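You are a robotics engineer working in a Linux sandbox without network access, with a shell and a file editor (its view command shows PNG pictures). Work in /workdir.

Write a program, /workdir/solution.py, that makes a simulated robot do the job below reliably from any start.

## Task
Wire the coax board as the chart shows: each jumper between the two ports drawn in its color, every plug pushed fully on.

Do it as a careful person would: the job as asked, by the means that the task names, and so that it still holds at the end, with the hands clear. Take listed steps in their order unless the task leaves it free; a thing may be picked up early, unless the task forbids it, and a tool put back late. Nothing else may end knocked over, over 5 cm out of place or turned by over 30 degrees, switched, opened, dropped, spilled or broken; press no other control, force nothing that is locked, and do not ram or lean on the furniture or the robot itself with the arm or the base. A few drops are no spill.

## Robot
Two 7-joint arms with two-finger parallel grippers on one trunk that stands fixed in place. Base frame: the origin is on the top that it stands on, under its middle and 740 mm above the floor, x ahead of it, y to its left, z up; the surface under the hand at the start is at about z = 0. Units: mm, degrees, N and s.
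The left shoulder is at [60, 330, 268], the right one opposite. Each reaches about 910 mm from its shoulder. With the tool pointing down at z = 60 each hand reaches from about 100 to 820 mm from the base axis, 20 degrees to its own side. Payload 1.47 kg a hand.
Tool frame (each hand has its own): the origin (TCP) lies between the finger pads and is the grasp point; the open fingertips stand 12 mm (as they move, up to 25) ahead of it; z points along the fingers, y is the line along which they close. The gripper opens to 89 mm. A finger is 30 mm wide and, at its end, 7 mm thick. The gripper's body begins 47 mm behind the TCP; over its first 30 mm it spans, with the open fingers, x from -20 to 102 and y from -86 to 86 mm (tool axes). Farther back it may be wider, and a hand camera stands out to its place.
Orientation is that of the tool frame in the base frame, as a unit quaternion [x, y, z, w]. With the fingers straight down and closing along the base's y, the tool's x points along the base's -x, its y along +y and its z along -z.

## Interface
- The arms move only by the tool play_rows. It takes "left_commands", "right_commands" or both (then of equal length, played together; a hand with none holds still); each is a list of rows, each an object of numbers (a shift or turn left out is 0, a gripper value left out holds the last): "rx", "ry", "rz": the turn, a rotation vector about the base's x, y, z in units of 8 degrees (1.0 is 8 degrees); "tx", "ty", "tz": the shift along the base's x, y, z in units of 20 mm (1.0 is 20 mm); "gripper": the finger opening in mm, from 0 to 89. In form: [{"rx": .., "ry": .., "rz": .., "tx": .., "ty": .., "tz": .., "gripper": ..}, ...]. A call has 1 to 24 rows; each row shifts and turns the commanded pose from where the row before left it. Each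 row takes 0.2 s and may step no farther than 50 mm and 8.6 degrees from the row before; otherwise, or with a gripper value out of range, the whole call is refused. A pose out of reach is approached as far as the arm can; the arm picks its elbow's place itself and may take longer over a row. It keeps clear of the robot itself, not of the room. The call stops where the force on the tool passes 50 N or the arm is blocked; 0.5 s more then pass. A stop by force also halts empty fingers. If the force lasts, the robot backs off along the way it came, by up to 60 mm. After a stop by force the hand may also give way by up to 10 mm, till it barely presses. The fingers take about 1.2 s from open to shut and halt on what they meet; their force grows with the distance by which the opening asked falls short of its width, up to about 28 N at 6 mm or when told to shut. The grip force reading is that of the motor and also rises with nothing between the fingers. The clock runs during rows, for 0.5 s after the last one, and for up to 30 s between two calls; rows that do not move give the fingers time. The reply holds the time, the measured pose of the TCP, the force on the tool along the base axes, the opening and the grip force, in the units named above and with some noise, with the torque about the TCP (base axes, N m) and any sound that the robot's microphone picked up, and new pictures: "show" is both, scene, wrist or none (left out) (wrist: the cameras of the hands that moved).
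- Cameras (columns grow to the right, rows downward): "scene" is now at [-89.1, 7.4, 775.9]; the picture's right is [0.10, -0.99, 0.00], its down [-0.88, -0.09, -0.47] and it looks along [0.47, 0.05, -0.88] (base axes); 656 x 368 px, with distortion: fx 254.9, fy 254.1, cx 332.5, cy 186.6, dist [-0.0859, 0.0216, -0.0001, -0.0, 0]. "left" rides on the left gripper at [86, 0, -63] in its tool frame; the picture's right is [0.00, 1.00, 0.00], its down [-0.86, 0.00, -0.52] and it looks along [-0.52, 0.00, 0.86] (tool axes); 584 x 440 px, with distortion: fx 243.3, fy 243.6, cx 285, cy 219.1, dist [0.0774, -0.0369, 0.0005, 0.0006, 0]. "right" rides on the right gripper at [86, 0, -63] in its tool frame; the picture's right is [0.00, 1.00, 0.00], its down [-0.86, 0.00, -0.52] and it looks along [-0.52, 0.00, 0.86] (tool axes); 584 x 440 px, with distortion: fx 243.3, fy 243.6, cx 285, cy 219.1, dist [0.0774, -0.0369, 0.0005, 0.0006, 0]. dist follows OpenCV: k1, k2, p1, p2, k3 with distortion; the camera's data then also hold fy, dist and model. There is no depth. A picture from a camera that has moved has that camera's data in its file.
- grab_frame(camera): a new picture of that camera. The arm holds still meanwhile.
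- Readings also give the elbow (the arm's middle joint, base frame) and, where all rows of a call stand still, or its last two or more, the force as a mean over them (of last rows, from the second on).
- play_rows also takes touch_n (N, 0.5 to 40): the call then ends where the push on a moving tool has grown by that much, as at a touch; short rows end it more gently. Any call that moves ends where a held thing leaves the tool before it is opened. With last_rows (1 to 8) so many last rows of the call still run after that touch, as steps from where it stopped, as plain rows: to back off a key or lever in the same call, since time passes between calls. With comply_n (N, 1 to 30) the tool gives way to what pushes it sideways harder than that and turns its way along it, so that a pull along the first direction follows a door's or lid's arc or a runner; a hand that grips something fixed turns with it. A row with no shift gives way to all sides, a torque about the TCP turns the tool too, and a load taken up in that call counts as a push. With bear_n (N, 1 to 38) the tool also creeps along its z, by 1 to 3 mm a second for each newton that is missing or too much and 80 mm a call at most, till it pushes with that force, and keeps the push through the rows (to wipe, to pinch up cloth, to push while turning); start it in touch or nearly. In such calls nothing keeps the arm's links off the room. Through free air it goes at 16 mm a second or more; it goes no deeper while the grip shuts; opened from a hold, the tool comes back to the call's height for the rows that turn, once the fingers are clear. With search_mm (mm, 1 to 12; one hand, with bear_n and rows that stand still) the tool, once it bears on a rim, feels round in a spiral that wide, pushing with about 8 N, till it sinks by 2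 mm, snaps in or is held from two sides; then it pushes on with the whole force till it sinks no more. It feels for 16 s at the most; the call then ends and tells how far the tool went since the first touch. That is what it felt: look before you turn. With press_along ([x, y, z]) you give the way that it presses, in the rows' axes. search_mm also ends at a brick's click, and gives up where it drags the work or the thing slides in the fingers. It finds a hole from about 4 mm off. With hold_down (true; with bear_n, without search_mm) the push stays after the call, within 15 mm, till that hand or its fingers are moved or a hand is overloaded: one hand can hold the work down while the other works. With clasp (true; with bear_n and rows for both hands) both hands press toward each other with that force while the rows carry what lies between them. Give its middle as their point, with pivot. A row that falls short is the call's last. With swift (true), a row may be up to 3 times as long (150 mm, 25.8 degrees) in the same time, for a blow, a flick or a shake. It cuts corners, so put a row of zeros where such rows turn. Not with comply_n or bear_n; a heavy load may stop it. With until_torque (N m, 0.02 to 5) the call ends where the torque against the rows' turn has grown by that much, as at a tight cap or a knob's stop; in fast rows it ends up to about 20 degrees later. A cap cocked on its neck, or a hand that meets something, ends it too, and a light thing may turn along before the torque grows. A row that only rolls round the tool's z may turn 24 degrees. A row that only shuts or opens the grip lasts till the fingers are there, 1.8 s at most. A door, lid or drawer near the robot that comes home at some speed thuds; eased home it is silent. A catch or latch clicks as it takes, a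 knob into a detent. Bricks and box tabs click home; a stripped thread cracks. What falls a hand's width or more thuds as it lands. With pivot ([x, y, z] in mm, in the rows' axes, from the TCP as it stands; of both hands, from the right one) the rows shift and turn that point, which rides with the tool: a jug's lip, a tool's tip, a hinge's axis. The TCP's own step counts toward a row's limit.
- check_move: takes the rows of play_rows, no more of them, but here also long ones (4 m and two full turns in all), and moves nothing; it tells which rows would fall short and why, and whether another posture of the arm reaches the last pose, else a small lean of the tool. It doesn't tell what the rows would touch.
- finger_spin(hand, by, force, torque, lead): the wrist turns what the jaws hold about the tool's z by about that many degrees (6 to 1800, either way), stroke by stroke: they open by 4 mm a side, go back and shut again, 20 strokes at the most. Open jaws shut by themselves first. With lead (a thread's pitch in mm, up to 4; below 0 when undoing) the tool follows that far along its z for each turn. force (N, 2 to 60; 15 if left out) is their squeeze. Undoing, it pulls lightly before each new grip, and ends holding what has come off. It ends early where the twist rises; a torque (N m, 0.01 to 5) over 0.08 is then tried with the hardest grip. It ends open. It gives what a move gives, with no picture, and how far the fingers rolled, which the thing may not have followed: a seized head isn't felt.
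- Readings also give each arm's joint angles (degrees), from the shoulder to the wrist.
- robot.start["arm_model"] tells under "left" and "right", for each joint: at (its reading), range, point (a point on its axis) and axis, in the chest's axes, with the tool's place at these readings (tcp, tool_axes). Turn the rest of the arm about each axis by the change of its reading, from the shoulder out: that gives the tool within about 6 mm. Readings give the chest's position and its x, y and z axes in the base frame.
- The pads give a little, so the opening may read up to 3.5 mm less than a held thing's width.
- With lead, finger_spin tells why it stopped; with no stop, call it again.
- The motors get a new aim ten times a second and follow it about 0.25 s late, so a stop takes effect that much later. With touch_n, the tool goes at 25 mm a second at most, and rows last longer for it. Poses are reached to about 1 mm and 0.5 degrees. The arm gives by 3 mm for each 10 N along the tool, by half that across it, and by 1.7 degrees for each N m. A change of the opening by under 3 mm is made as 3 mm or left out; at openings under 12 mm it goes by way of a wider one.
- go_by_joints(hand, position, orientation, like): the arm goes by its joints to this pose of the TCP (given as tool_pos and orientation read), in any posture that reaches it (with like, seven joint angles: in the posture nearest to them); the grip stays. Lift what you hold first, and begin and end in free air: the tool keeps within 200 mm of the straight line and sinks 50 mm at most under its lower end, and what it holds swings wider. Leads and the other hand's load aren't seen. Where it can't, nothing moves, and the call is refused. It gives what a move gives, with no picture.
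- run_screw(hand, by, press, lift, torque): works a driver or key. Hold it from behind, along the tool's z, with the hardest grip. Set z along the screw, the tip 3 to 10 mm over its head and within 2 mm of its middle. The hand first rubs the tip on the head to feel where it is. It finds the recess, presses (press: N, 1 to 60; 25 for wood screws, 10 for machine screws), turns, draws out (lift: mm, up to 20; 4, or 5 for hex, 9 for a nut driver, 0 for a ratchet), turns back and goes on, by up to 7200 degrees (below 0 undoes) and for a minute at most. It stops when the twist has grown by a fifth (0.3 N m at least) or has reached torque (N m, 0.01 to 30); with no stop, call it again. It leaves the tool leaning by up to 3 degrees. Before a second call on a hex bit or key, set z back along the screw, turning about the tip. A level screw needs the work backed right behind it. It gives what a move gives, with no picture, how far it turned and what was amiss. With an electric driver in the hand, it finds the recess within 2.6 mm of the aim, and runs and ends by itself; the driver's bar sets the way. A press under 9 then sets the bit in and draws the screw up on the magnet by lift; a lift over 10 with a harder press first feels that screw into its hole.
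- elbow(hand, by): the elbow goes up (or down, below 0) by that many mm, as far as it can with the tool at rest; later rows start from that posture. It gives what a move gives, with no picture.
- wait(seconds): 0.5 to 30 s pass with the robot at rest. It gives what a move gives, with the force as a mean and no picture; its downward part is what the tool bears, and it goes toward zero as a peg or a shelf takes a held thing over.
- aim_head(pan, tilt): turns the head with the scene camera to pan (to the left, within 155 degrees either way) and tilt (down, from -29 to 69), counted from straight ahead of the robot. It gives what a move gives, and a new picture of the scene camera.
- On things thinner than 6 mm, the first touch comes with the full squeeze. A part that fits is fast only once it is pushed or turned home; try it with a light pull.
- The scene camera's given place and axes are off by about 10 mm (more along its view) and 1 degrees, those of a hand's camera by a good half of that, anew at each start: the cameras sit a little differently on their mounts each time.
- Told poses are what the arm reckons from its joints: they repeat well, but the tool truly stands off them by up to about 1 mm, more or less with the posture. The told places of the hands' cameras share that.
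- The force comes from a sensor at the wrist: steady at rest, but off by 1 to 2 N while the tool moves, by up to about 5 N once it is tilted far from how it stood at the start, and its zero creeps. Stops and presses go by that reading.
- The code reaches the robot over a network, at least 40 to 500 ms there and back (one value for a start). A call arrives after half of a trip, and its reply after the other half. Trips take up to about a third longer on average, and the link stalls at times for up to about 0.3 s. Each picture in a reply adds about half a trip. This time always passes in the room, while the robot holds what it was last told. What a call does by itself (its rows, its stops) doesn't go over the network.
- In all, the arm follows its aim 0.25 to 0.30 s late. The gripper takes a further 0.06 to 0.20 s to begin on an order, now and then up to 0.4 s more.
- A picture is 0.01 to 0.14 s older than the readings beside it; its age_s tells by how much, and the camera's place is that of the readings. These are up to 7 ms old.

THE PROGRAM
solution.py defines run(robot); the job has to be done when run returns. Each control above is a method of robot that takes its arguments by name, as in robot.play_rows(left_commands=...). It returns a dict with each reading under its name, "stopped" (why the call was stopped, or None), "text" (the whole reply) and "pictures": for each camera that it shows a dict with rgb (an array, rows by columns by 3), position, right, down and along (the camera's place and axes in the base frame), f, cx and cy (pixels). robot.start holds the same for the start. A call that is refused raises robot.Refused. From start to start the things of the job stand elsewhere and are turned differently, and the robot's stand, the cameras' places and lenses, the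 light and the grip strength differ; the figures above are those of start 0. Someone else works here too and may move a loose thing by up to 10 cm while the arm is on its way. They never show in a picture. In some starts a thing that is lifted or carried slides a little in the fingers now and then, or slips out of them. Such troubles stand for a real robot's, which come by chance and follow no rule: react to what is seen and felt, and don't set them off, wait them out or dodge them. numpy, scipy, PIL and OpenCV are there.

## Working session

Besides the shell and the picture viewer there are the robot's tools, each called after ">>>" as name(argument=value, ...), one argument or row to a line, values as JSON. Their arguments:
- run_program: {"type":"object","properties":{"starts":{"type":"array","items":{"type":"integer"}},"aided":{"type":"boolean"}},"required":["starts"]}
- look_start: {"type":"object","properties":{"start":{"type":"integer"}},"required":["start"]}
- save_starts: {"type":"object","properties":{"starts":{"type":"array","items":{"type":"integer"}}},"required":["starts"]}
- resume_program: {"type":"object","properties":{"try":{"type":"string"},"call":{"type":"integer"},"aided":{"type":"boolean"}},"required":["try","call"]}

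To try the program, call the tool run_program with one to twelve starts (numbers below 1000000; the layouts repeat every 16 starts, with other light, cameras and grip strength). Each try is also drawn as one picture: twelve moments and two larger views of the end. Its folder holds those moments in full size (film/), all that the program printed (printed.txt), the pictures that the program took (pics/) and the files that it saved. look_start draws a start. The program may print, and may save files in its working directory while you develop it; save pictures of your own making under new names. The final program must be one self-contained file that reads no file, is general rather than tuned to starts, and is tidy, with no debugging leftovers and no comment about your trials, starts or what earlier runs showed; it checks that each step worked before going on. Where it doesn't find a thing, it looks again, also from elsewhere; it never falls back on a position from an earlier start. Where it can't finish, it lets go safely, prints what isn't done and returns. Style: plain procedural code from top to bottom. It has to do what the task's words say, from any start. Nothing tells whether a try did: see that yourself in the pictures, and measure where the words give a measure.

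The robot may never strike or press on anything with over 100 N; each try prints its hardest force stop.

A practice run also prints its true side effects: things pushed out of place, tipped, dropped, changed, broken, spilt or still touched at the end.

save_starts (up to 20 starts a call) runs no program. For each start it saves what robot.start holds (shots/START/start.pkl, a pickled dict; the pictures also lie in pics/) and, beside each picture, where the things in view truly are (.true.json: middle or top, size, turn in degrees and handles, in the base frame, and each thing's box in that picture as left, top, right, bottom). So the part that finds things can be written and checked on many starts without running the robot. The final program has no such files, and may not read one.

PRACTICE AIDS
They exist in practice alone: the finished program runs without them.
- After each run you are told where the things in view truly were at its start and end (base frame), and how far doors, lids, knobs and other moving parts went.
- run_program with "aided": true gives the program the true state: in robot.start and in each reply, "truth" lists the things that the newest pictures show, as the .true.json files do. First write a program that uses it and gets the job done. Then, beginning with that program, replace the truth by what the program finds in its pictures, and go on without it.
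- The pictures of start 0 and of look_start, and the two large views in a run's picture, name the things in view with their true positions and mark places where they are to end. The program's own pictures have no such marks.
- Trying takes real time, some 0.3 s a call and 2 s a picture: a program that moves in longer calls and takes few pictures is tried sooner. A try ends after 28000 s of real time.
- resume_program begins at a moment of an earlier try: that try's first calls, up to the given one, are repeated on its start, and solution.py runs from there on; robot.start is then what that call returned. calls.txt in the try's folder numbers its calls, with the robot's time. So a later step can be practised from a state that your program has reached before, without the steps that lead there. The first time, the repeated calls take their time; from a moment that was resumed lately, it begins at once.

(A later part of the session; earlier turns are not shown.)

View /workdir/dev/a.png

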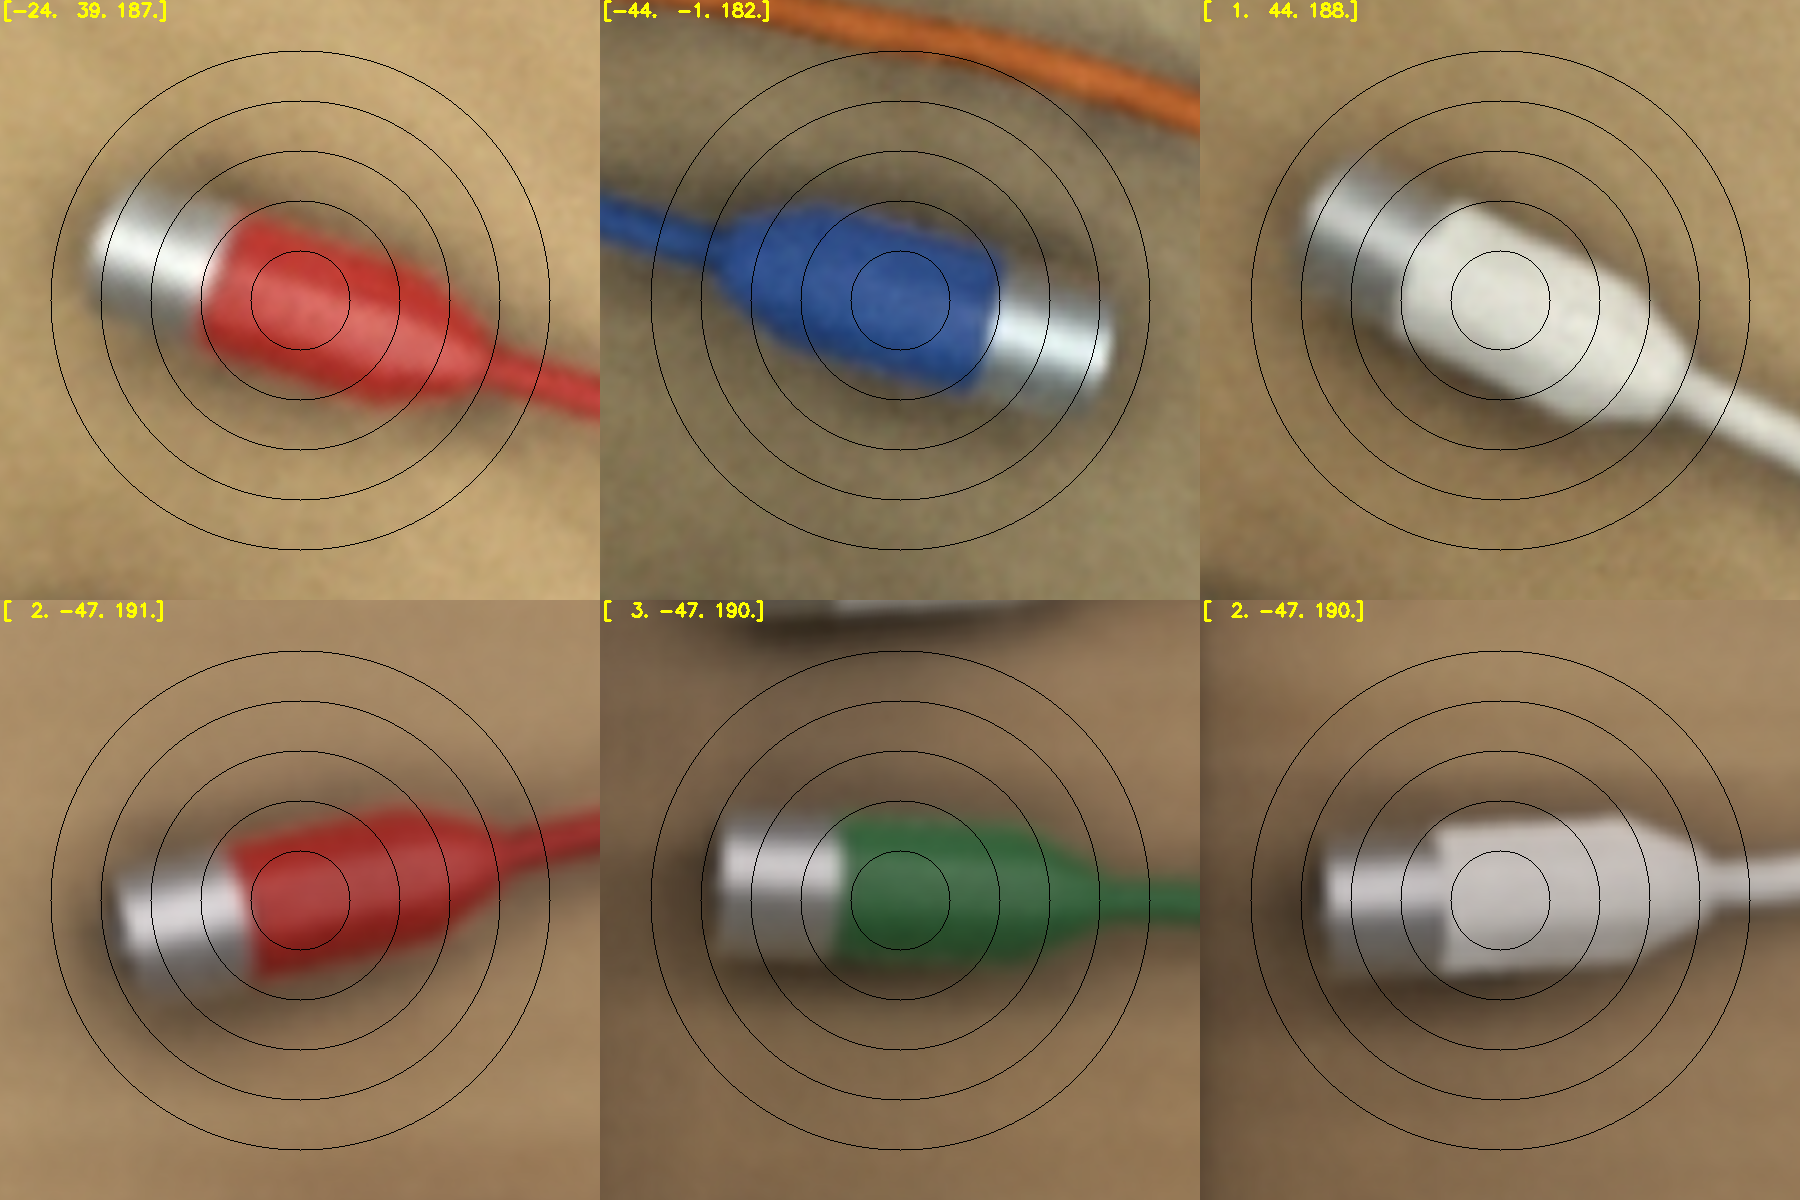

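```bash
cd /workdir && ls && ls runs dev src && wc -l src/* && cat src/a_head.py src/b_motion.py
```

```text
dev
pics
runs
shots
solution.py
src
start0
dev:
__pycache__
a.png
b.png
build.sh
cam.py
kin.py
lib.py
m.py
mont.py
t1.py
t2.py
t3.py
t4.py
t5.py
t6.py
t7.py
t8.py
t9.py
tail.py
v.py
view.py
vis0.py

runs:
002_start1
003_start1
004_start1
005_start1
006_start1
007_start1
008_start1
009_start0
009_start10
009_start3
009_start5
009_start6
009_start8
010_start1
011_start1
012_start0
012_start13
013_start1

src:
a_head.py
b_motion.py
c_see.py
d_plug.py
f_survey.py
g_pick.py
h_hand.py
i_push.py
z_run.py
   90 src/a_head.py
  312 src/b_motion.py
  203 src/c_see.py
  164 src/d_plug.py
   66 src/f_survey.py
  131 src/g_pick.py
  149 src/h_hand.py
   71 src/i_push.py
   15 src/z_run.py
 1201 total
"""Wires the coax board as its chart shows.

One hand lifts a jumper by a plug, so that the other plug hangs mouth down. The second hand takes
that plug, the first lets go and takes its own end again in the same way. Both hands then carry
the plugs to their ports and push them on till they snap.

A pose is (x, y, z, yaw, tilt, side) in mm and degrees: yaw is the bearing of the hand camera from
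the fingers, tilt leans the wrist toward that bearing, side leans it across.
"""
from types import SimpleNamespace

import cv2
import numpy as np
from scipy.optimize import least_squares
from scipy.spatial.transform import Rotation

HANDS = ('left', 'right')
OTHER = {'left': 'right', 'right': 'left'}
UP = np.array([0., 0., 1.])
CAMERA = np.array([86., 0., -63.])

# The board in its own frame (x toward the chart, y to the left): the tops of the ports, and the
# devices as x range, y range and brightness.
PORT_NAMES = ('splitter 3', 'splitter 2', 'splitter 1', 'splitter IN', 'amplifier OUT', 'amplifier TEST',
              'amplifier IN', 'PORCH', 'OFFICE', 'BED', 'KITCHEN', 'DEN', 'LINE')
PORTS = np.array([(-64, y, 50) for y in (-155, -111, -67, -23, 64.3, 109.3, 154.4)]
                 + [(64.4, y, 50) for y in (-152.7, -105.7, -58.4, -11.4, 35.6, 142)])
DEVICES = ((-101, -33, -178, 0, .6), (-103, -29, 37, 178, 0), (26, 96, -180, 59, 1), (27, 96, 100, 179, .5))
DEVICE_TOP = 37

# The chart leans back and draws the board nearly to scale. Its darker fields, as ranges across and up the sheet.
CHART_LEAN = 30
CHART_PORTS = np.c_[.5 - .965 * PORTS[:, 1], 159.5 + .82 * PORTS[:, 0]]
CHART_FIELDS = ((-176, -35, 75, 135), (1, 176, 76, 134), (-58, 175, 182, 239), (-174, -97, 182, 239),
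                (-190, 190, 277, 297), (-165, 165, 12, 42))

# Colours as (log red/green, log blue/green) in white light.
TINTS = {'orange': (.6, -.56), 'red': (.9, 0), 'blue': (-.39, .54), 'green': (-.53, -.38), 'white': (0, 0)}

# A plug's radius along its axis, from the mouth: metal sleeve, coloured boot, cone, cable.
SLEEVE = 11.5
PROFILE = ((0, 30, 38, 38.1), (7.4, 7.4, 3.5, 2.25))
SEATED_Z = 40

# For pushing on, a plug is held with the hand tilted so far, and with its mouth at this point of the tool frame.
HOLD_TILT = 38
HOLD_MOUTH = np.array([15.7, 0, 31.5])

bot = SimpleNamespace()


class Trouble(Exception):
    """A step did not work."""


def unit(v):
    v = np.asarray(v, float)
    return v / np.linalg.norm(v, axis=-1, keepdims=True)


def length(v):
    return np.linalg.norm(v, axis=-1)


def bearing(v):
    return np.degrees(np.arctan2(v[1], v[0]))


def toward(degrees):
    return np.array([np.cos(np.radians(degrees)), np.sin(np.radians(degrees)), 0])


def about_z(degrees):
    return Rotation.from_euler('z', degrees, degrees=True).as_matrix()


def wrap(degrees):
    return (degrees + 180) % 360 - 180


def on_board(points, board=None):
    """Takes points from the board's frame to the base frame."""
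    x, y, yaw = bot.board if board is None else board
    return np.asarray(points, float) @ about_z(yaw).T + [x, y, 0]


def in_board(points):
    return (np.asarray(points, float) - [*bot.board[:2], 0]) @ about_z(bot.board[2])


# ---------------------------------------------------------------- the arms and what they may hit

def build_arm(start, hand):
    """The joints of an arm, and balls that cover its links."""
    model = start['arm_model'][hand]
    chest, origin = np.array(start['chest axes']).T, np.array(start['chest position'])
    w = unit(np.array(model['axis']) @ chest.T)
    p = np.array(model['point']) @ chest.T + origin
    cross = np.array([np.cross(np.eye(3), axis) for axis in w])
    upper, fore = unit(p[2] - p[1]), w[4] * np.sign(w[4] @ (p[3] - p[4]))
    aside = w * np.sign(w[0, 2])
    links = [
        [(*p[0, :2], z, r) for z, r in ((0, 66), (55, 57), (105, 57), (155, 57), (210, 58), (265, 60))],
        [(*(p[1] + upper * d + aside[1] * s), r) for d, s, r in ((0, 78, 63), (70, 78, 63), (135, 55, 63), (190, 0, 58))],
        [(*(p[2] - upper * 25), 56), (*p[3], 58)],
        [(*(p[3] - aside[3] * 70), 56), (*(p[4] + fore * 280 - aside[3] * 45), 60), (*(p[4] + fore * 215), 55)],
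        [(*(p[4] + fore * d + aside[5] * s), r) for d, s, r in ((150, 0, 54), (80, -25, 58), (0, -55, 52))],
        [(*(p[4] + aside[5] * 10), 52)]]
    return SimpleNamespace(
        at=np.radians(model['at']), limits=np.radians(model['range']), points=p, axes=w, cross=cross,
        cross2=cross @ cross, links=[np.array(balls) for balls in links], tcp=chest @ model['tcp'] + origin,
        frame=Rotation.from_matrix(chest @ np.array(model['tool_axes']).T).as_matrix())


def hand_balls(width):
    """Balls over the hand in its tool frame; the first eight are its fingers."""
    tip, y = 25.5 - 13.5 * (width / 89) ** 2, width / 2
    half = [(-11, y + 4, tip - 5, 5), (11, y + 4, tip - 5, 5), (-8, y + 7, tip - 21, 9), (8, y + 7, tip - 21, 9),
            (0, y + 13, -22, 17), (0, y + 22, -45, 18), (5, 16, -68, 31), (3, 16, -100, 35), (92, 10, -81, 21)]
    middle = [(0, 0, -135, 43), (0, 0, -175, 43), (0, 0, -212, 45), (0, 0, -250, 49), (-40, 0, -100, 28),
              (62, 0, -106, 14)]
    return np.array([(x, s * y, z, r) for x, y, z, r in half for s in (-1, 1)] + middle, float)


def forward(arm, q):
    """For many postures at once: the tool's place and axes, the joints' points and axes, the links' frames."""
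    frame, shift = np.broadcast_to(np.eye(3), (len(q), 3, 3)), np.zeros((len(q), 3))
    points, axes, links = [], [], []
    for j, angle in enumerate((q - arm.at).T[..., None, None]):
        points.append(frame @ arm.points[j] + shift)
        axes.append(frame @ arm.axes[j])
        frame = frame @ (np.eye(3) + np.sin(angle) * arm.cross[j] + (1 - np.cos(angle)) * arm.cross2[j])
        shift = points[j] - frame @ arm.points[j]
        links.append((frame, shift))
    return frame @ arm.tcp + shift, frame @ arm.frame, np.stack(points, 1), np.stack(axes, 1), links


def body_balls(hand, q, width):
    """Centres and radii of the balls of a hand and then of its arm, for many postures."""
    arm, own = bot.arms[hand], hand_balls(width)
    tcp, frame, _, _, links = forward(arm, q)
    parts = [(own, (frame, tcp)), *zip(arm.links, links)]
    centres = [balls[:, :3] @ axes.transpose(0, 2, 1) + shift[:, None] for balls, (axes, shift) in parts]
    return np.concatenate(centres, 1), np.concatenate([balls[:, 3] for balls, _ in parts])


def axes_of(poses):
    poses = np.asarray(poses, float)
    turns = Rotation.from_euler('ZYX', poses[..., 3:].reshape(-1, 3), degrees=True).as_matrix()
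    return turns.reshape(*poses.shape[:-1], 3, 3) * [1, -1, -1]


def pose_from(place, axes):
    return np.r_[place, Rotation.from_matrix(axes * [1, -1, -1]).as_euler('ZYX', degrees=True)]


def pose_of(hand):
    return pose_from(bot.now[hand + '_tool_pos'], Rotation.from_quat(bot.now[hand + '_orientation']).as_matrix())


def joints_of(hand):
    return np.radians(bot.now[hand + '_joint angles'])


def pose_with(point, place, angles):
    """The pose with these angles that puts a point of the tool frame at a place."""
    return np.r_[place - axes_of([0, 0, 0, *angles]) @ point, angles]


def shifted(pose, by):
    return np.r_[pose[:3] + by, pose[3:]]


def backed(pose, by):
    return shifted(pose, -by * axes_of(pose)[:, 2])


def follow(hand, paths):
    """The postures that the arm takes along each path, and how far it misses the path."""
    arm = bot.arms[hand]
    q, postures, miss = np.tile(joints_of(hand), (len(paths), 1)), [], np.zeros(len(paths))
    for poses, wanted in zip(paths.swapaxes(0, 1), axes_of(paths).swapaxes(0, 1)):
        for _ in range(3):
            tcp, frame, points, axes, _ = forward(arm, q)
            turn = np.cross(frame, wanted, axis=1).sum(2) / 2
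            error = np.c_[(poses[:, :3] - tcp) / 300, turn]
            jacobian = np.concatenate([np.cross(axes, tcp[:, None] - points) / 300, axes], 2)
            normal = jacobian.transpose(0, 2, 1) @ jacobian + 2e-3 * np.eye(6)
            q = q + np.clip((jacobian @ np.linalg.solve(normal, error[..., None]))[..., 0], -.4, .4)
        miss = np.maximum(miss, 300 * length(error))
        postures.append(q)
    return np.stack(postures, 1), miss


def room():
    """What stands on the table: boxes as (middle, axes, half sizes), and balls."""
    head = np.array(bot.head)
    balls = [(0, 0, 25, 55), (0, 0, 80, 52), (52, 0, 92, 33), (-45, 0, 92, 38), (*head, 90)]
    balls += [(*(head * [k, k, 1] * [1, 1, k] + [15, 0, 0]), 42) for k in np.arange(.17, .95, .07)]
    boxes = []
    if bot.board is not None:
        axes = about_z(bot.board[2])
        boxes += [(on_board([0, 0, 0]), axes, (125, 200, 14)), (on_board([600, 0, 0]), axes, (200, 2000, 2000))]
        boxes += [(on_board([(x0 + x1) / 2, (y0 + y1) / 2, 0]), axes, ((x1 - x0) / 2, (y1 - y0) / 2, DEVICE_TOP))
                  for x0, x1, y0, y1, _ in DEVICES]
        balls += [(*top[:2], 43, 7) for top in on_board(PORTS)]
        balls += [(*top[:2], z, 9) for top in on_board(PORTS[sorted(bot.seated)]) for z in (55, 68, 82)]
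    if bot.chart is not None:
        foot, axes = chart_frame(bot.chart)
        boxes.append((foot + axes @ [0, 150, -70], axes, (215, 162, 75)))
    elif bot.board is not None:
        boxes.append((on_board([400, 0, 0]), about_z(bot.board[2]), (240, 500, 275)))
    else:
        boxes.append((np.array([750, 150, 0]), np.eye(3), (600, 700, 275)))
    return boxes, np.array(balls + bot.loose, float)


def ball_gaps(centres, radii, others, other_radii):
    """For each ball, the gap to the nearest of the others."""
    a, b = centres.astype(np.float32), others.astype(np.float32)
    square = (a * a).sum(-1)[..., None] + (b * b).sum(-1)[..., None, :] - 2 * a @ b.swapaxes(-1, -2)
    return (np.sqrt(square.clip(0)) - other_radii.astype(np.float32)).min(-1) - radii


def room_gaps(centres, radii):
    boxes, balls = room()
    gaps = ball_gaps(centres, radii, balls[:, :3], balls[:, 3])
    for middle, axes, half in boxes:
        beyond = np.abs((centres - middle) @ axes) - half
        gaps = np.minimum(gaps, length(beyond.clip(0)) + beyond.max(-1).clip(None, 0) - radii)
    return gaps


def body_gaps(hand, postures, width):
    """The free room round each ball of a moving hand and arm."""
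    centres, radii = body_balls(hand, postures[hand], width)
    count = len(hand_balls(width))
    gaps = room_gaps(centres, radii)
    gaps[:, 8:] = np.minimum(gaps[:, 8:], centres[:, 8:, 2] - radii[8:])
    others, other_radii = body_balls(OTHER[hand], postures[OTHER[hand]], bot.now[OTHER[hand] + '_width'])
    gaps = np.minimum(gaps, ball_gaps(centres, radii, others, other_radii) - 6)
    trunk, far = slice(count, count + 10), np.r_[:count, -3:0]
    gaps[:, far] = np.minimum(gaps[:, far], ball_gaps(centres[:, far], radii[far], centres[:, trunk], radii[trunk]))
    gaps[:, count:count + 6] = 99
    return gaps


def spread(corners, counts):
    """Poses along the straight stretches between corners, so many on each."""
    stretches = [corners[..., k, None, :] + np.linspace(0, 1, n + 1)[1:, None] * np.diff(corners, axis=-2)[..., k, None, :]
                 for k, n in enumerate(counts)]
    return np.concatenate(stretches, -2)


def steps_in(corners, mm, degrees):
    """How many steps of at most that size each stretch needs."""
    change = np.diff(corners, axis=-2)
    return np.maximum(length(change[..., :3]) / mm, length(change[..., 3:]) / degrees)


def plan(options, costs=0, width=None, hanging=None):
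    """Picks the best of some options, each a list of poses for one hand or for both.

    Every option is tried with the wrist wound either way. Returns the option's index and, for each
    hand, its poses from the present one on. hanging is the stretch of poses in which a cable dangles.
    """
    if not options:
        raise Trouble('there is no pose to try')
    hands = list(options[0])
    index, corners = np.arange(len(options)), {}
    for hand in hands:
        now, poses = pose_of(hand), np.array([option[hand] for option in options], float)[index]
        poses = np.concatenate([np.tile(now, (len(poses), 1, 1)), poses], 1)
        poses[..., 3] = np.unwrap(poses[..., 3], period=360)
        first = (np.abs(poses[..., 3] - now[3]) > 15).argmax(1)
        turn = poses[np.arange(len(poses)), first, 3] - now[3]
        other_way = poses.copy()
        other_way[..., 3] -= 360 * np.sign(turn)[:, None] * (np.arange(poses.shape[1]) >= first[:, None])
        poses, source = np.concatenate([poses, other_way[first > 0]]), np.r_[:len(poses), np.flatnonzero(first > 0)]
        keep = ends_in_range(hand, poses)
        corners = {**{h: c[source[keep]] for h, c in corners.items()}, hand: poses[keep]}
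        index = index[source[keep]]
    if not len(index):
        raise Trouble('the wrist cannot turn that way')
    counts = np.ceil(np.max([steps_in(c, 45, 15) for c in corners.values()], (0, 1)) + .01).astype(int)
    cost, postures = np.broadcast_to(costs, len(options))[index].astype(float), {}
    for hand in hands:
        q, miss = follow(hand, spread(corners[hand], counts))
        limits, begin = bot.arms[hand].limits, joints_of(hand)
        spare = np.degrees(np.minimum(q - limits[:, 0], limits[:, 1] - q))
        needed = np.minimum(12, np.degrees(np.minimum(begin - limits[:, 0], limits[:, 1] - begin)) - 3)
        cost += np.where((miss > 4) | (spare < needed).any((1, 2)), np.inf, 0)
        cost += 3 * np.exp(-spare.min(1).clip(0) / 15).sum(1) + .06 * np.abs(np.diff(q, axis=1)).sum((1, 2))
        cost += .15 * (q[:, -1, [2, 4]] ** 2).sum(1) + 2 * np.exp(-np.abs(q[..., 5]).min(1) / .2)
        postures[hand] = q
    trial = np.argsort(cost)[:min(np.isfinite(cost).sum(), 150)]
    if not len(trial):
        raise Trouble('the place is out of reach')
    cost, still = cost[trial], {hand: joints_of(hand)[None] for hand in HANDS}
    moving = {**still, **{hand: q[trial].reshape(-1, 7) for hand, q in postures.items()}}
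    for hand in hands:
        opening = width or bot.now[hand + '_width']
        gaps = body_gaps(hand, moving, opening).reshape(len(trial), counts.sum(), -1)
        at_start = body_gaps(hand, still, opening)[0]
        cost += np.where((gaps < np.minimum(at_start - 4, 0)).any((1, 2)), np.inf, 0)
        cost += np.exp(-gaps.min(1).clip(0) / 12).sum(1) + 3 * np.exp(-gaps.clip(0) / 25).sum(2).mean(1) / 10
        if hanging:
            ends = np.r_[0, counts.cumsum()]
            tcp = spread(corners[hand][trial], counts)[:, ends[hanging[0]]:ends[hanging[1]], None, :3]
            cable = tcp - np.outer([90, 160, 230, 300], UP)
            other, radii = body_balls(OTHER[hand], still[OTHER[hand]], 89)
            free = np.minimum(room_gaps(cable, 0), ball_gaps(cable, 0, other[0], radii))
            cost += 6 * np.exp(-free.min((1, 2)).clip(0) / 40)
    if not np.isfinite(cost.min()):
        raise Trouble('there is no clear way')
    best = trial[cost.argmin()]
    return index[best], {hand: corners[hand][best] for hand in hands}


def ends_in_range(hand, corners):
    """Leaves out ways that would plainly wind the last joint past its stop."""
    arm = bot.arms[hand]
    offset = spread(corners, [4] * (corners.shape[1] - 1))[..., :2] - arm.points[0, :2]
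    swing = np.degrees(np.unwrap(np.arctan2(offset[..., 1], offset[..., 0])))[:, 3::4]
    swing -= bearing(corners[0, 0, :2] - arm.points[0, :2])
    sense = np.sign(arm.axes[6] @ arm.frame[:, 2])
    last = bot.now[hand + '_joint angles'][6] + sense * (swing - (corners[:, 1:, 3] - corners[:, :1, 3]))
    return (np.abs(last) < 235).all(1)


def play(rows, **settings):
    bot.now = bot.robot.play_rows(**{hand + '_commands': r for hand, r in rows.items()}, **settings)
    return bot.now


def rows_through(hand, poses):
    poses = np.vstack([pose_of(hand), poses])
    axes = axes_of(poses)
    turns = Rotation.from_matrix(axes[1:] @ axes[:-1].transpose(0, 2, 1)).as_rotvec(degrees=True)
    values = np.c_[np.diff(poses[:, :3], axis=0) / 20, turns / 8]
    return [dict(zip(('tx', 'ty', 'tz', 'rx', 'ry', 'rz'), row)) for row in values.tolist()]


def travel(corners, speed=45, width=None):
    """Leads the hands along their poses, in eased stages, and checks that they get there."""
    effort = np.r_[0, np.max([steps_in(c, speed, 7.5) for c in corners.values()], 0).cumsum()]
    effort += np.arange(len(effort)) * 1e-6
    stages = np.linspace(0, effort[-1], int(effort[-1] / 15) + 2)
    for begin, end in zip(stages, stages[1:]):
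        count = int((end - begin) * np.pi / 2) + 1 + (end - begin < 14)
        marks = begin + (end - begin) * (1 - np.cos(np.linspace(0, np.pi, count + 1)[1:])) / 2
        rows, goals = {}, {}
        for hand, c in corners.items():
            poses = np.column_stack([np.interp(np.r_[begin, marks], effort, column) for column in c.T])
            behind = pose_of(hand) - poses[0]
            behind[3:] = wrap(behind[3:])
            poses += np.linspace(1, 0, len(poses))[:, None] * behind
            rows[hand], goals[hand] = rows_through(hand, poses[1:]), poses[-1]
            if width and begin == 0:
                rows[hand][0]['gripper'] = width
        if play(rows)['stopped']:
            raise Trouble('the arm was stopped: ' + str(bot.now['stopped']))
        for hand, goal in goals.items():
            off = pose_of(hand) - goal
            if length(off[:3]) > 12 or length(wrap(off[3:])) > 5:
                raise Trouble('the ' + hand + ' hand fell short')


def move(hand, *poses, speed=25, width=None):
    """A short straight move whose way is known to be clear."""
    corners = np.vstack([pose_of(hand), *poses])
    corners[:, 3] = np.unwrap(corners[:, 3], period=360)
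    travel({hand: corners}, speed, width)


def ways_to(hand, pose):
    """Three corners each of a direct way to a pose and of some that rise and swing out first."""
    now = pose_of(hand)
    ways = [[now, now, pose]]
    base = bot.arms[hand].points[0] * [1, 1, 0]
    for height, reach in ((max(now[2], pose[2]) + 40, 0), (max(now[2], pose[2], 400), 330)):
        ends = []
        for end in (now, pose):
            outward = end[:3] * [1, 1, 0] - base
            place = base + unit(outward) * max(length(outward), reach) + height * UP
            ends.append(np.r_[place, end[3], end[4] * (reach == 0), 0])
        ways.append([*ends, pose])
    return ways


def reach(hand, options, costs=0, width=None, speed=45):
    """Takes a hand to the first pose of the best option; its other poses are only checked."""
    ways = [{hand: way + list(option[1:])} for option in options for way in ways_to(hand, option[0])]
    index, corners = plan(ways, np.repeat(np.broadcast_to(costs, len(options)), 3), width)
    travel({hand: corners[hand][:4]}, speed, width)
    return index // 3


def grip(hand, width):
    return play({hand: [{'gripper': width}]})[hand + '_width']
```

```bash
cd /workdir && cat src/c_see.py src/d_plug.py
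```

```text
# ---------------------------------------------------------------- pictures

def view_of(picture, fix=np.zeros(6)):
    """A picture with its camera's place and axes, corrected by a shift and a turn on the mount."""
    u, _, v = np.linalg.svd(np.column_stack([picture['right'], picture['down'], picture['along']]))
    return SimpleNamespace(picture=picture, rgb=picture['rgb'], f=picture['f'], place=picture['position'] + u @ v @ fix[:3],
                           axes=u @ v @ Rotation.from_rotvec(fix[3:]).as_matrix())


def look(hand):
    view = view_of(bot.robot.grab_frame(camera=hand)['pictures'][hand], bot.fix[hand])
    view.white = bot.white[hand]
    return view


def project(view, points):
    seen, lens = (np.asarray(points, float) - view.place) @ view.axes, view.picture
    x, y = (seen[..., k] / np.maximum(seen[..., 2], 1e-3) for k in (0, 1))
    k1, k2, p1, p2, k3 = lens['dist']
    s = np.minimum(x * x + y * y, 3)
    gain = 1 + s * (k1 + s * (k2 + s * k3))
    return np.stack([lens['f'] * (x * gain + 2 * p1 * x * y + p2 * (s + 2 * x * x)) + lens['cx'],
                     lens['fy'] * (y * gain + p1 * (s + 2 * y * y) + 2 * p2 * x * y) + lens['cy']], -1)


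def rays(view, pixels):
    lens = view.picture
    matrix = np.array([[lens['f'], 0, lens['cx']], [0, lens['fy'], lens['cy']], [0, 0, 1.]])
    flat = cv2.undistortPoints(np.reshape(pixels, (-1, 1, 2)).astype(float), matrix, np.array(lens['dist'], float))
    return unit(np.c_[flat[:, 0], np.ones(len(flat))] @ view.axes.T)


def sample(view, image, points, how=cv2.INTER_LINEAR):
    """The image's values at a grid of points in the room; not a number outside the picture."""
    pixels = project(view, points).clip(-9, 9999).astype(np.float32)
    return cv2.remap(image, pixels[..., 0], pixels[..., 1], how, borderValue=(np.nan,) * 4)


def grid(origin, down, across, rows, columns):
    return origin + np.arange(rows)[:, None, None] * np.asarray(down) + np.arange(columns)[:, None] * np.asarray(across)


def blurred(image, sigma):
    return cv2.GaussianBlur(np.asarray(image, np.float32), (0, 0), sigma)


def peak(scores):
    return np.unravel_index(scores.argmax(), scores.shape)


def view_pose(target, distance, yaw, tilt, above=8):
    """The pose from which the hand camera shows a target so many degrees above the picture's middle."""
    angle = np.radians(31 - above)
    return pose_with(CAMERA + distance * np.array([-np.sin(angle), 0, np.cos(angle)]), target, (yaw, tilt, 0))


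def look_at(hand, target, distances, yaws, tilts, above=8, width=89):
    """Takes a picture of a place from the handiest of these distances and angles."""
    options = [[view_pose(target, d, yaw, tilt, above)] for d in distances for yaw in yaws for tilt in tilts]
    costs = [.01 * abs(d - distances[0]) + .03 * abs(tilt - tilts[0]) for d in distances for _ in yaws for tilt in tilts]
    reach(hand, options, costs, width)
    return look(hand)


# ---------------------------------------------------------------- the board and the chart

def match_board(view):
    """How well and where the pattern of the four devices shows in a picture."""
    x, y = np.meshgrid(np.arange(-116, 117, 4), np.arange(-196, 197, 4), indexing='ij')
    neutral, bright = np.zeros((2, *x.shape), np.float32)
    for x0, x1, y0, y1, brightness in DEVICES:
        inside = (x > x0) & (x < x1) & (y > y0) & (y < y1)
        neutral[inside], bright[inside] = 1, brightness - .55
    logs = np.log(blurred(view.rgb, 1) + 8)
    features, best = np.dstack([logs[..., 2] - logs[..., 0], logs.mean(2)]), (-9, None)
    for yaw in np.arange(-75, 76, 2.5):
        axes = about_z(yaw)
        corner = [350, 150, DEVICE_TOP] - axes @ [500, 600, 0]
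        top = sample(view, features, grid(corner, 4 * axes[:, 0], 4 * axes[:, 1], 250, 300))
        shown = np.isfinite(top[..., :1])
        top = np.where(shown, top, np.median(features[::8, ::8], (0, 1)))
        score = (cv2.matchTemplate(top[..., 0], neutral, cv2.TM_CCOEFF_NORMED)
                 + cv2.matchTemplate(top[..., 1], bright, cv2.TM_CCOEFF_NORMED) / 2)
        score[cv2.matchTemplate(shown.astype(np.float32), np.ones_like(bright), cv2.TM_CCORR) < .7 * bright.size] = -1
        i, j = peak(score)
        if score[i, j] > best[0]:
            best = score[i, j], np.r_[(corner + axes @ [4 * i + 116, 4 * j + 196, 0])[:2], yaw]
    return best


def port_pixel(view, top, search):
    """The pixel of the dark dot on a bare port that is within so many mm of where it is expected."""
    step, sight = .25, top - view.place
    if sight[2] > -.45 * length(sight) or length(sight) > 300:
        return None
    n = int((search + 8) / step)
    area = grid(top - [n * step, n * step, 0], (step, 0, 0), (0, step, 0), 2 * n + 1, 2 * n + 1)
    patch = sample(view, view.rgb.astype(np.float32), area, cv2.INTER_CUBIC).clip(0)
    if not np.isfinite(patch).all():
        return None
    near = grid(np.array([-8, -8]), (step, 0), (0, step), 65, 65)
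    foot = 9 * sight[:2] / sight[2]
    along = (near @ foot / (foot @ foot + 1e-9)).clip(0, 1)
    blur = .7 * length(sight) / view.f / step
    brass = blurred((length(near - along[..., None] * foot) < 4.75) & (length(near) > 3.4), blur)
    score = cv2.matchTemplate(np.log((patch[..., 0] + 8) / (patch[..., 2] + 8)), brass, cv2.TM_CCOEFF_NORMED)
    i, j = peak(score)
    light, middle = patch[..., 0] + patch[..., 1], np.s_[i + 26:i + 39, j + 26:j + 39]
    dot = (blurred(light, 1.3 * blur + 2) - blurred(light, 2))[middle] / light[middle].mean()
    a, b = peak(dot)
    if score[i, j] < .55 or dot[a, b] < .006 or {a, b} & {0, 12}:
        return None
    fine = [(low - high) / (2 * (low - 2 * mid + high)) for low, mid, high in (dot[a - 1:a + 2, b], dot[a, b - 1:b + 2])]
    return project(view, area[i + 26 + a, j + 26 + b] + step * np.r_[fine, 0])


def fit_camera(pictures, guess):
    """The board's place and the camera's offset on its mount, from the ports in some pictures."""
    def errors(values):
        views = [view_of(picture, values[3:]) for picture in pictures]
        tops = on_board(PORTS, values[:3])
        return np.array([project(views[k], tops[port]) - pixel for k, port, pixel in dots]).reshape(-1, 2)

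    for search in (16, 5, 3):
        dots = [(k, port, port_pixel(view_of(picture, guess[3:]), top, search))
                for k, picture in enumerate(pictures) for port, top in enumerate(on_board(PORTS, guess[:3]))]
        dots = [dot for dot in dots if dot[2] is not None]
        guess = least_squares(lambda values: np.r_[errors(values).ravel(), values[3:6] / 30, values[6:] / .04], guess,
                              loss='soft_l1', f_scale=.5, x_scale='jac', max_nfev=40).x
    agreeing = [dot[0] for dot, error in zip(dots, length(errors(guess))) if error < .8]
    return guess, np.bincount(np.array(agreeing, int), minlength=len(pictures))


def white_of(views):
    """The tint that the white top of the room outlets has in a camera."""
    top = on_board(grid(np.array([32, -170, DEVICE_TOP]), (4, 0, 0), (0, 4, 0), 15, 55))
    seen = np.concatenate([sample(view, view.rgb.astype(np.float32), top).reshape(-1, 3) for view in views])
    return np.median(tint_of(seen[seen.sum(1) > np.nanmedian(seen.sum(1))]), 0)


def chart_frame(chart):
    """The middle of the sheet's lower edge, and its axes: to the right, up, and out of its face."""
    lean = np.radians(CHART_LEAN)
    sheet = np.array([[0, np.sin(lean), -np.cos(lean)], [-1, 0, 0], [0, np.cos(lean), np.sin(lean)]])
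    return np.array([*chart[:2], 0]), about_z(chart[2]) @ sheet


def sheet_picture(view, chart, image, step, half_width=210):
    """The chart seen from straight ahead; its rows run upward from its lower edge."""
    foot, axes = chart_frame(chart)
    return sample(view, image, grid(foot - half_width * axes[:, 0], step * axes[:, 1], step * axes[:, 0],
                                    int(304 / step) + 1, int(2 * half_width / step) + 1))


def match_chart(view):
    """How well and where the chart's fields show in a picture."""
    grey = np.log(blurred(view.rgb.mean(2), 1) + 8)
    up, across = np.meshgrid(np.arange(0, 305, 4), np.arange(-200, 201, 4), indexing='ij')
    pattern = np.ones(up.shape, np.float32)
    for left, right, low, high in CHART_FIELDS:
        pattern -= np.clip(np.minimum.reduce([across - left, right - across, up - low, high - up]) / 4 + .5, 0, 1)
    pattern = pattern - blurred(pattern, 8)

    def tried(middle, yaw, half_width):
        sheet = sheet_picture(view, (*middle[:2], yaw), grey, 4, half_width)
        shown = np.nan_to_num(sheet) > np.percentile(np.nan_to_num(sheet), 85) - 1.3
        sheet = np.where(shown, sheet, 0)
        detail = blurred(sheet, 1) / (blurred(shown, 1) + 1e-3) - blurred(sheet, 8) / (blurred(shown, 8) + 1e-3)
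        score = cv2.matchTemplate(np.where(shown, detail.clip(-.15, .15), 0), pattern, cv2.TM_CCOEFF_NORMED)[0]
        return score.max(), *(middle[:2] - about_z(yaw)[:2, 1] * (4 * score.argmax() + 200 - half_width)), yaw

    best = max(tried(on_board([ahead, 0, 0]), bot.board[2] + turn, 520)
               for ahead in range(120, 360, 10) for turn in range(-28, 29, 4))
    for _ in range(2):
        best = max(tried(best[1:3] + about_z(best[3])[:2, :2] @ [ahead, aside], best[3] + turn, 212)
                   for ahead in range(-6, 7, 2) for aside in (0, 2) for turn in (-2, -1, 0, 1, 2))
    return best[0], np.array(best[1:])


def tint_of(rgb):
    logs = np.log(np.asarray(rgb, np.float32) + 4)
    return np.stack([logs[..., 0] - logs[..., 1], logs[..., 2] - logs[..., 1]], -1)


def read_chart(view, chart):
    """The two ports of each colour, or None where the reading makes no sense."""
    sheet = sheet_picture(view, chart, view.rgb.astype(np.float32), 1)
    distance = length(grid(np.array([-15, -15]), (1, 0), (0, 1), 31, 31))
    marked = {}
    for port, (across, up) in enumerate(np.round(CHART_PORTS + [210, 0]).astype(int)):
        patch = sheet[up - 15:up + 16, across - 15:across + 16]
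        if not np.isfinite(patch).all():
            return None
        ratio = (np.median(patch[distance < 4.5], 0) + 4) / (np.median(patch[(distance > 11) & (distance < 15)], 0) + 4)
        tint = np.log(ratio[[0, 2]] / ratio[1])
        if length(tint) > .25:
            colour = max((name for name in TINTS if name != 'white'), key=lambda name: unit(TINTS[name]) @ tint)
            marked.setdefault(colour, []).append(port)
        elif ratio.mean() > 1.11:
            marked.setdefault('white', []).append(port)
    return marked if len(marked) == len(TINTS) and all(len(ports) == 2 for ports in marked.values()) else None


# ---------------------------------------------------------------- plugs

def likeness(view, colour):
    """How much each pixel looks like a jumper of that colour, from 0 to 1."""
    rgb = blurred(view.rgb, .6)
    tint, light = tint_of(rgb) - view.white, rgb.mean(2)
    if colour == 'white':
        wood = length(tint - (.17, -.25)) < .12
        usual = np.median(light[wood]) if wood.any() else np.median(light)
        neutral = ((.27 - length(tint)) / .12).clip(0, 1) * ((light / usual - .4) / .25).clip(0, 1)
        brightest = cv2.dilate(blurred(light * neutral, 1.5), np.ones((15, 15)))
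        like = neutral * ((light / (brightest + 1) - .55) / .25).clip(0, 1)
    else:
        tint, wanted = tint - (.08, -.12), np.subtract(TINTS[colour], (.08, -.12))
        turn = np.abs(wrap(np.degrees(np.arctan2(tint[..., 1], tint[..., 0])) - bearing(wanted)))
        least, fan = {'orange': (.3, 27), 'red': (.2, 29)}.get(colour, (.15, 50))
        like = (((length(tint) - least) / (.75 * length(wanted) - least)).clip(0, 1) * ((fan - turn) / 10).clip(0, 1)
                * (rgb.max(2) / 25).clip(0, 1))
    return like.astype(np.float32)


def blobs(view, like, distance):
    """The lines of sight to patches that have the size of a plug's boot at that distance."""
    size = 4.5 * view.f / distance
    response = blurred(like, size) - blurred(like, 2.5 * size)
    tops = (response == cv2.dilate(response, np.ones((2 * int(size) + 3,) * 2))) & (response > .16)
    pixels = np.argwhere(tops)[np.argsort(-response[tops])][:40, ::-1]
    return rays(view, pixels) if len(pixels) else np.zeros((0, 3))


def plug_match(view, like, mouths, axes):
    """How well plugs with these mouths and axes (from mouth to cable) fit the picture."""
    groups = ([(s, w) for s in (14.5, 18, 23, 28) for w in (-5, 0, 5)] + [(32, -3), (32, 3), (35, 0)],
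              [(s, 0) for s in (40, 43, 46, 49, 52)],
              [(s, w) for s in (13, 18, 23, 28) for w in (-10.5, 10.5)] + [(35, -8), (35, 8)],
              [(s, w) for s in (41, 43, 47, 52) for w in (-5.5, 5.5)],
              [(s, w) for s in (-3, 3, 7) for w in (-5.5, 5.5)])
    across = unit(np.cross(axes, mouths - view.place))
    boot, cable, beside, behind, ahead = (
        np.nan_to_num(sample(view, like, mouths[:, None] + s * axes[:, None] + w * across[:, None])).mean(1)
        for s, w in (np.array(group, float).T[..., None] for group in groups))
    return .7 * boot + .3 * cable - .7 * beside - .6 * behind - .35 * ahead


def outline(view, plug):
    """Points on a plug's outline as a camera sees it, with their outward normals and weights."""
    sight = unit(view.place - plug.mouth - 20 * plug.axis)
    facing = unit(sight - sight @ plug.axis * plug.axis)
    across = np.cross(plug.axis, facing)
    s = np.tile(np.r_[13.5:29:1.5, 32:37:1.5, 41:49:1.5], 2)[:, None]
    side = np.repeat([-1, 1], len(s) // 2)[:, None]
    slope = np.where((s > 30) & (s < 38), -.49, 0)
    lift = (slope * (plug.axis @ sight) / (facing @ sight)).clip(-.9, .9)
    outward = side * np.sqrt(1 - lift ** 2) * across + lift * facing
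    angle = np.radians(np.arange(40, 141, 12.5))[:, None]
    rim = np.cos(angle) * across + np.sin(angle) * facing
    rim_normal = np.cross(np.cross(plug.axis, rim), sight)
    points = plug.mouth + np.r_[s * plug.axis + np.interp(s, *PROFILE) * outward, SLEEVE * plug.axis + 7.4 * rim]
    normals = np.r_[outward - slope * plug.axis, -rim_normal * np.sign(rim_normal @ plug.axis)[:, None]]
    lines = unit(points - view.place)
    return points, unit(normals - lines * (normals * lines).sum(1)[:, None]), np.r_[np.where(s[:, 0] > 38, .5, 1), np.ones(len(rim))]


def edges(view, like, points, normals, search):
    """How far out along each normal the plug's edge is, and how plainly it shows."""
    steps = np.arange(-search - .5, search + .6, .25)
    line = points[:, None] + steps[:, None] * normals[:, None]
    inside = np.nan_to_num(sample(view, like, line, cv2.INTER_CUBIC))
    plain = (inside[:, :len(steps) // 2].max(1) - inside[:, len(steps) // 2:].min(1)).clip(0, 1)
    if search < 2:
        rgb = np.nan_to_num(sample(view, view.rgb.astype(np.float32), line, cv2.INTER_CUBIC))
        inside = (rgb * (rgb[:, :3].mean(1) - rgb[:, -3:].mean(1))[:, None]).sum(2)
    fall = (inside[:, :-4] - inside[:, 4:]).clip(0)
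    fall = (fall - .7 * fall.max(1, keepdims=True)).clip(0) + 1e-9
    return fall @ steps[2:-2] / fall.sum(1), plain


def fit_plug(views, likes, guess, holds=(), searches=(3.5, 2.5, 1.75, 1.75, 1.75)):
    """Moves a plug till its outline lies on the edges in the pictures.

    holds are (direction, place along the axis, weight): the plug is to stay there as guessed.
    """
    plug = SimpleNamespace(mouth=guess.mouth, axis=guess.axis)
    for search in searches:
        rows, offsets, weights = [], [], []
        for k, (view, like) in enumerate(zip(views, likes)):
            points, normals, weight = outline(view, plug)
            offset, plain = edges(view, like, points, normals, search)
            fatter = np.outer(np.ones(len(points)), np.arange(len(views)) == k)
            rows.append(np.c_[normals, np.cross(points - plug.mouth, normals), fatter])
            offsets.append(offset)
            weights.append(weight * plain)
        rows, offsets, weights = map(np.concatenate, (rows, offsets, weights))
        prior, wanted = list(np.diag([.01] * 3 + [.3] * 3 + [.7] * len(views))), [0] * (6 + len(views))
        for direction, s, weight in holds:
            prior.append(weight * np.r_[direction, np.cross(s * plug.axis, direction), np.zeros(len(views))])
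            wanted.append(weight * (guess.mouth + s * guess.axis - plug.mouth - s * plug.axis) @ direction)
        errors = offsets
        for spread_mm in (2, .8, .4, .3):
            trust = weights / np.hypot(1, errors / spread_mm)
            change = np.linalg.lstsq(np.r_[rows * trust[:, None], prior], np.r_[offsets * trust, wanted], rcond=None)[0]
            errors = offsets - rows @ change
        plug.mouth, plug.axis = plug.mouth + change[:3], unit(plug.axis + np.cross(change[3:6], plug.axis))
    plug.middle = plug.mouth + 19 * plug.axis
    plug.fit = np.mean((weights > .15) & (np.abs(errors) < .6))
    plug.match = min(plug_match(view, like, plug.mouth[None], plug.axis[None])[0] for view, like in zip(views, likes))
    return plug


def best_guess(views, likes, middle, axes):
    """The plug, among these axes, that best explains a blob."""
    mouths = (middle - np.arange(12, 29, 2)[:, None, None] * axes).reshape(-1, 3)
    axes = np.tile(axes, (9, 1))
    match = np.mean([plug_match(view, like, mouths, axes) for view, like in zip(views, likes)], 0)
    return SimpleNamespace(mouth=mouths[match.argmax()], axis=axes[match.argmax()], match=match.max())


def plainest(plugs):
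    """The plugs that fit well, the plainest first, and each only once."""
    kept = []
    for plug in sorted(plugs, key=lambda plug: -plug.match - plug.fit):
        if plug.match > .35 and plug.fit > .6 and all(length(plug.middle - other.middle) > 12 for other in kept):
            kept.append(plug)
    return kept


def behind_chart(view, place):
    foot, axes = chart_frame(bot.chart)
    eye, point = (view.place - foot) @ axes, (place - foot) @ axes
    across, up, _ = eye + (point - eye) * eye[2] / (eye[2] - point[2])
    return eye[2] * point[2] < 0 and abs(across) < 215 and -5 < up < 315


def lying_plugs(view, colour):
    """The plugs of a colour that one picture shows, taken to lie on the table; the plainest first."""
    like, found = likeness(view, colour), []
    flat = np.array([about_z(yaw)[0] for yaw in range(0, 360, 10)])
    for line in blobs(view, like, view.place[2] * 1.15):
        middle = view.place + line * (7.4 - view.place[2]) / min(line[2], -1e-3)
        if line[2] > -.45 or behind_chart(view, middle):
            continue
        guess = best_guess([view], [like], middle, flat)
        if guess.match > .25:
            found.append(fit_plug([view], [like], guess, holds=((UP, 0, 9), (UP, 30, 9))))
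    return plainest(found)


def plugs_in(views, colour, near, within):
    """The plugs of a colour that two or more pictures show about a place; the plainest first."""
    likes, found = [likeness(view, colour) for view in views], []
    first, second = (blobs(views[k], likes[k], length(near - views[k].place)) for k in (0, -1))
    k = np.arange(300) + .5
    axes = np.c_[np.sin(np.arccos(1 - k / 150))[:, None] * np.c_[np.cos(2.4 * k), np.sin(2.4 * k)], 1 - k / 150]
    for a in first:
        for b in second:
            s, t = np.linalg.lstsq(np.c_[a, -b], views[-1].place - views[0].place, rcond=None)[0]
            ends = views[0].place + s * a, views[-1].place + t * b
            if min(s, t) > 60 and length(ends[0] - ends[1]) < 7 and length(ends[0] - near) < within:
                guess = best_guess(views, likes, (ends[0] + ends[1]) / 2, axes)
                if guess.match > .25:
                    found.append(fit_plug(views, likes, guess))
    return plainest(found)
```

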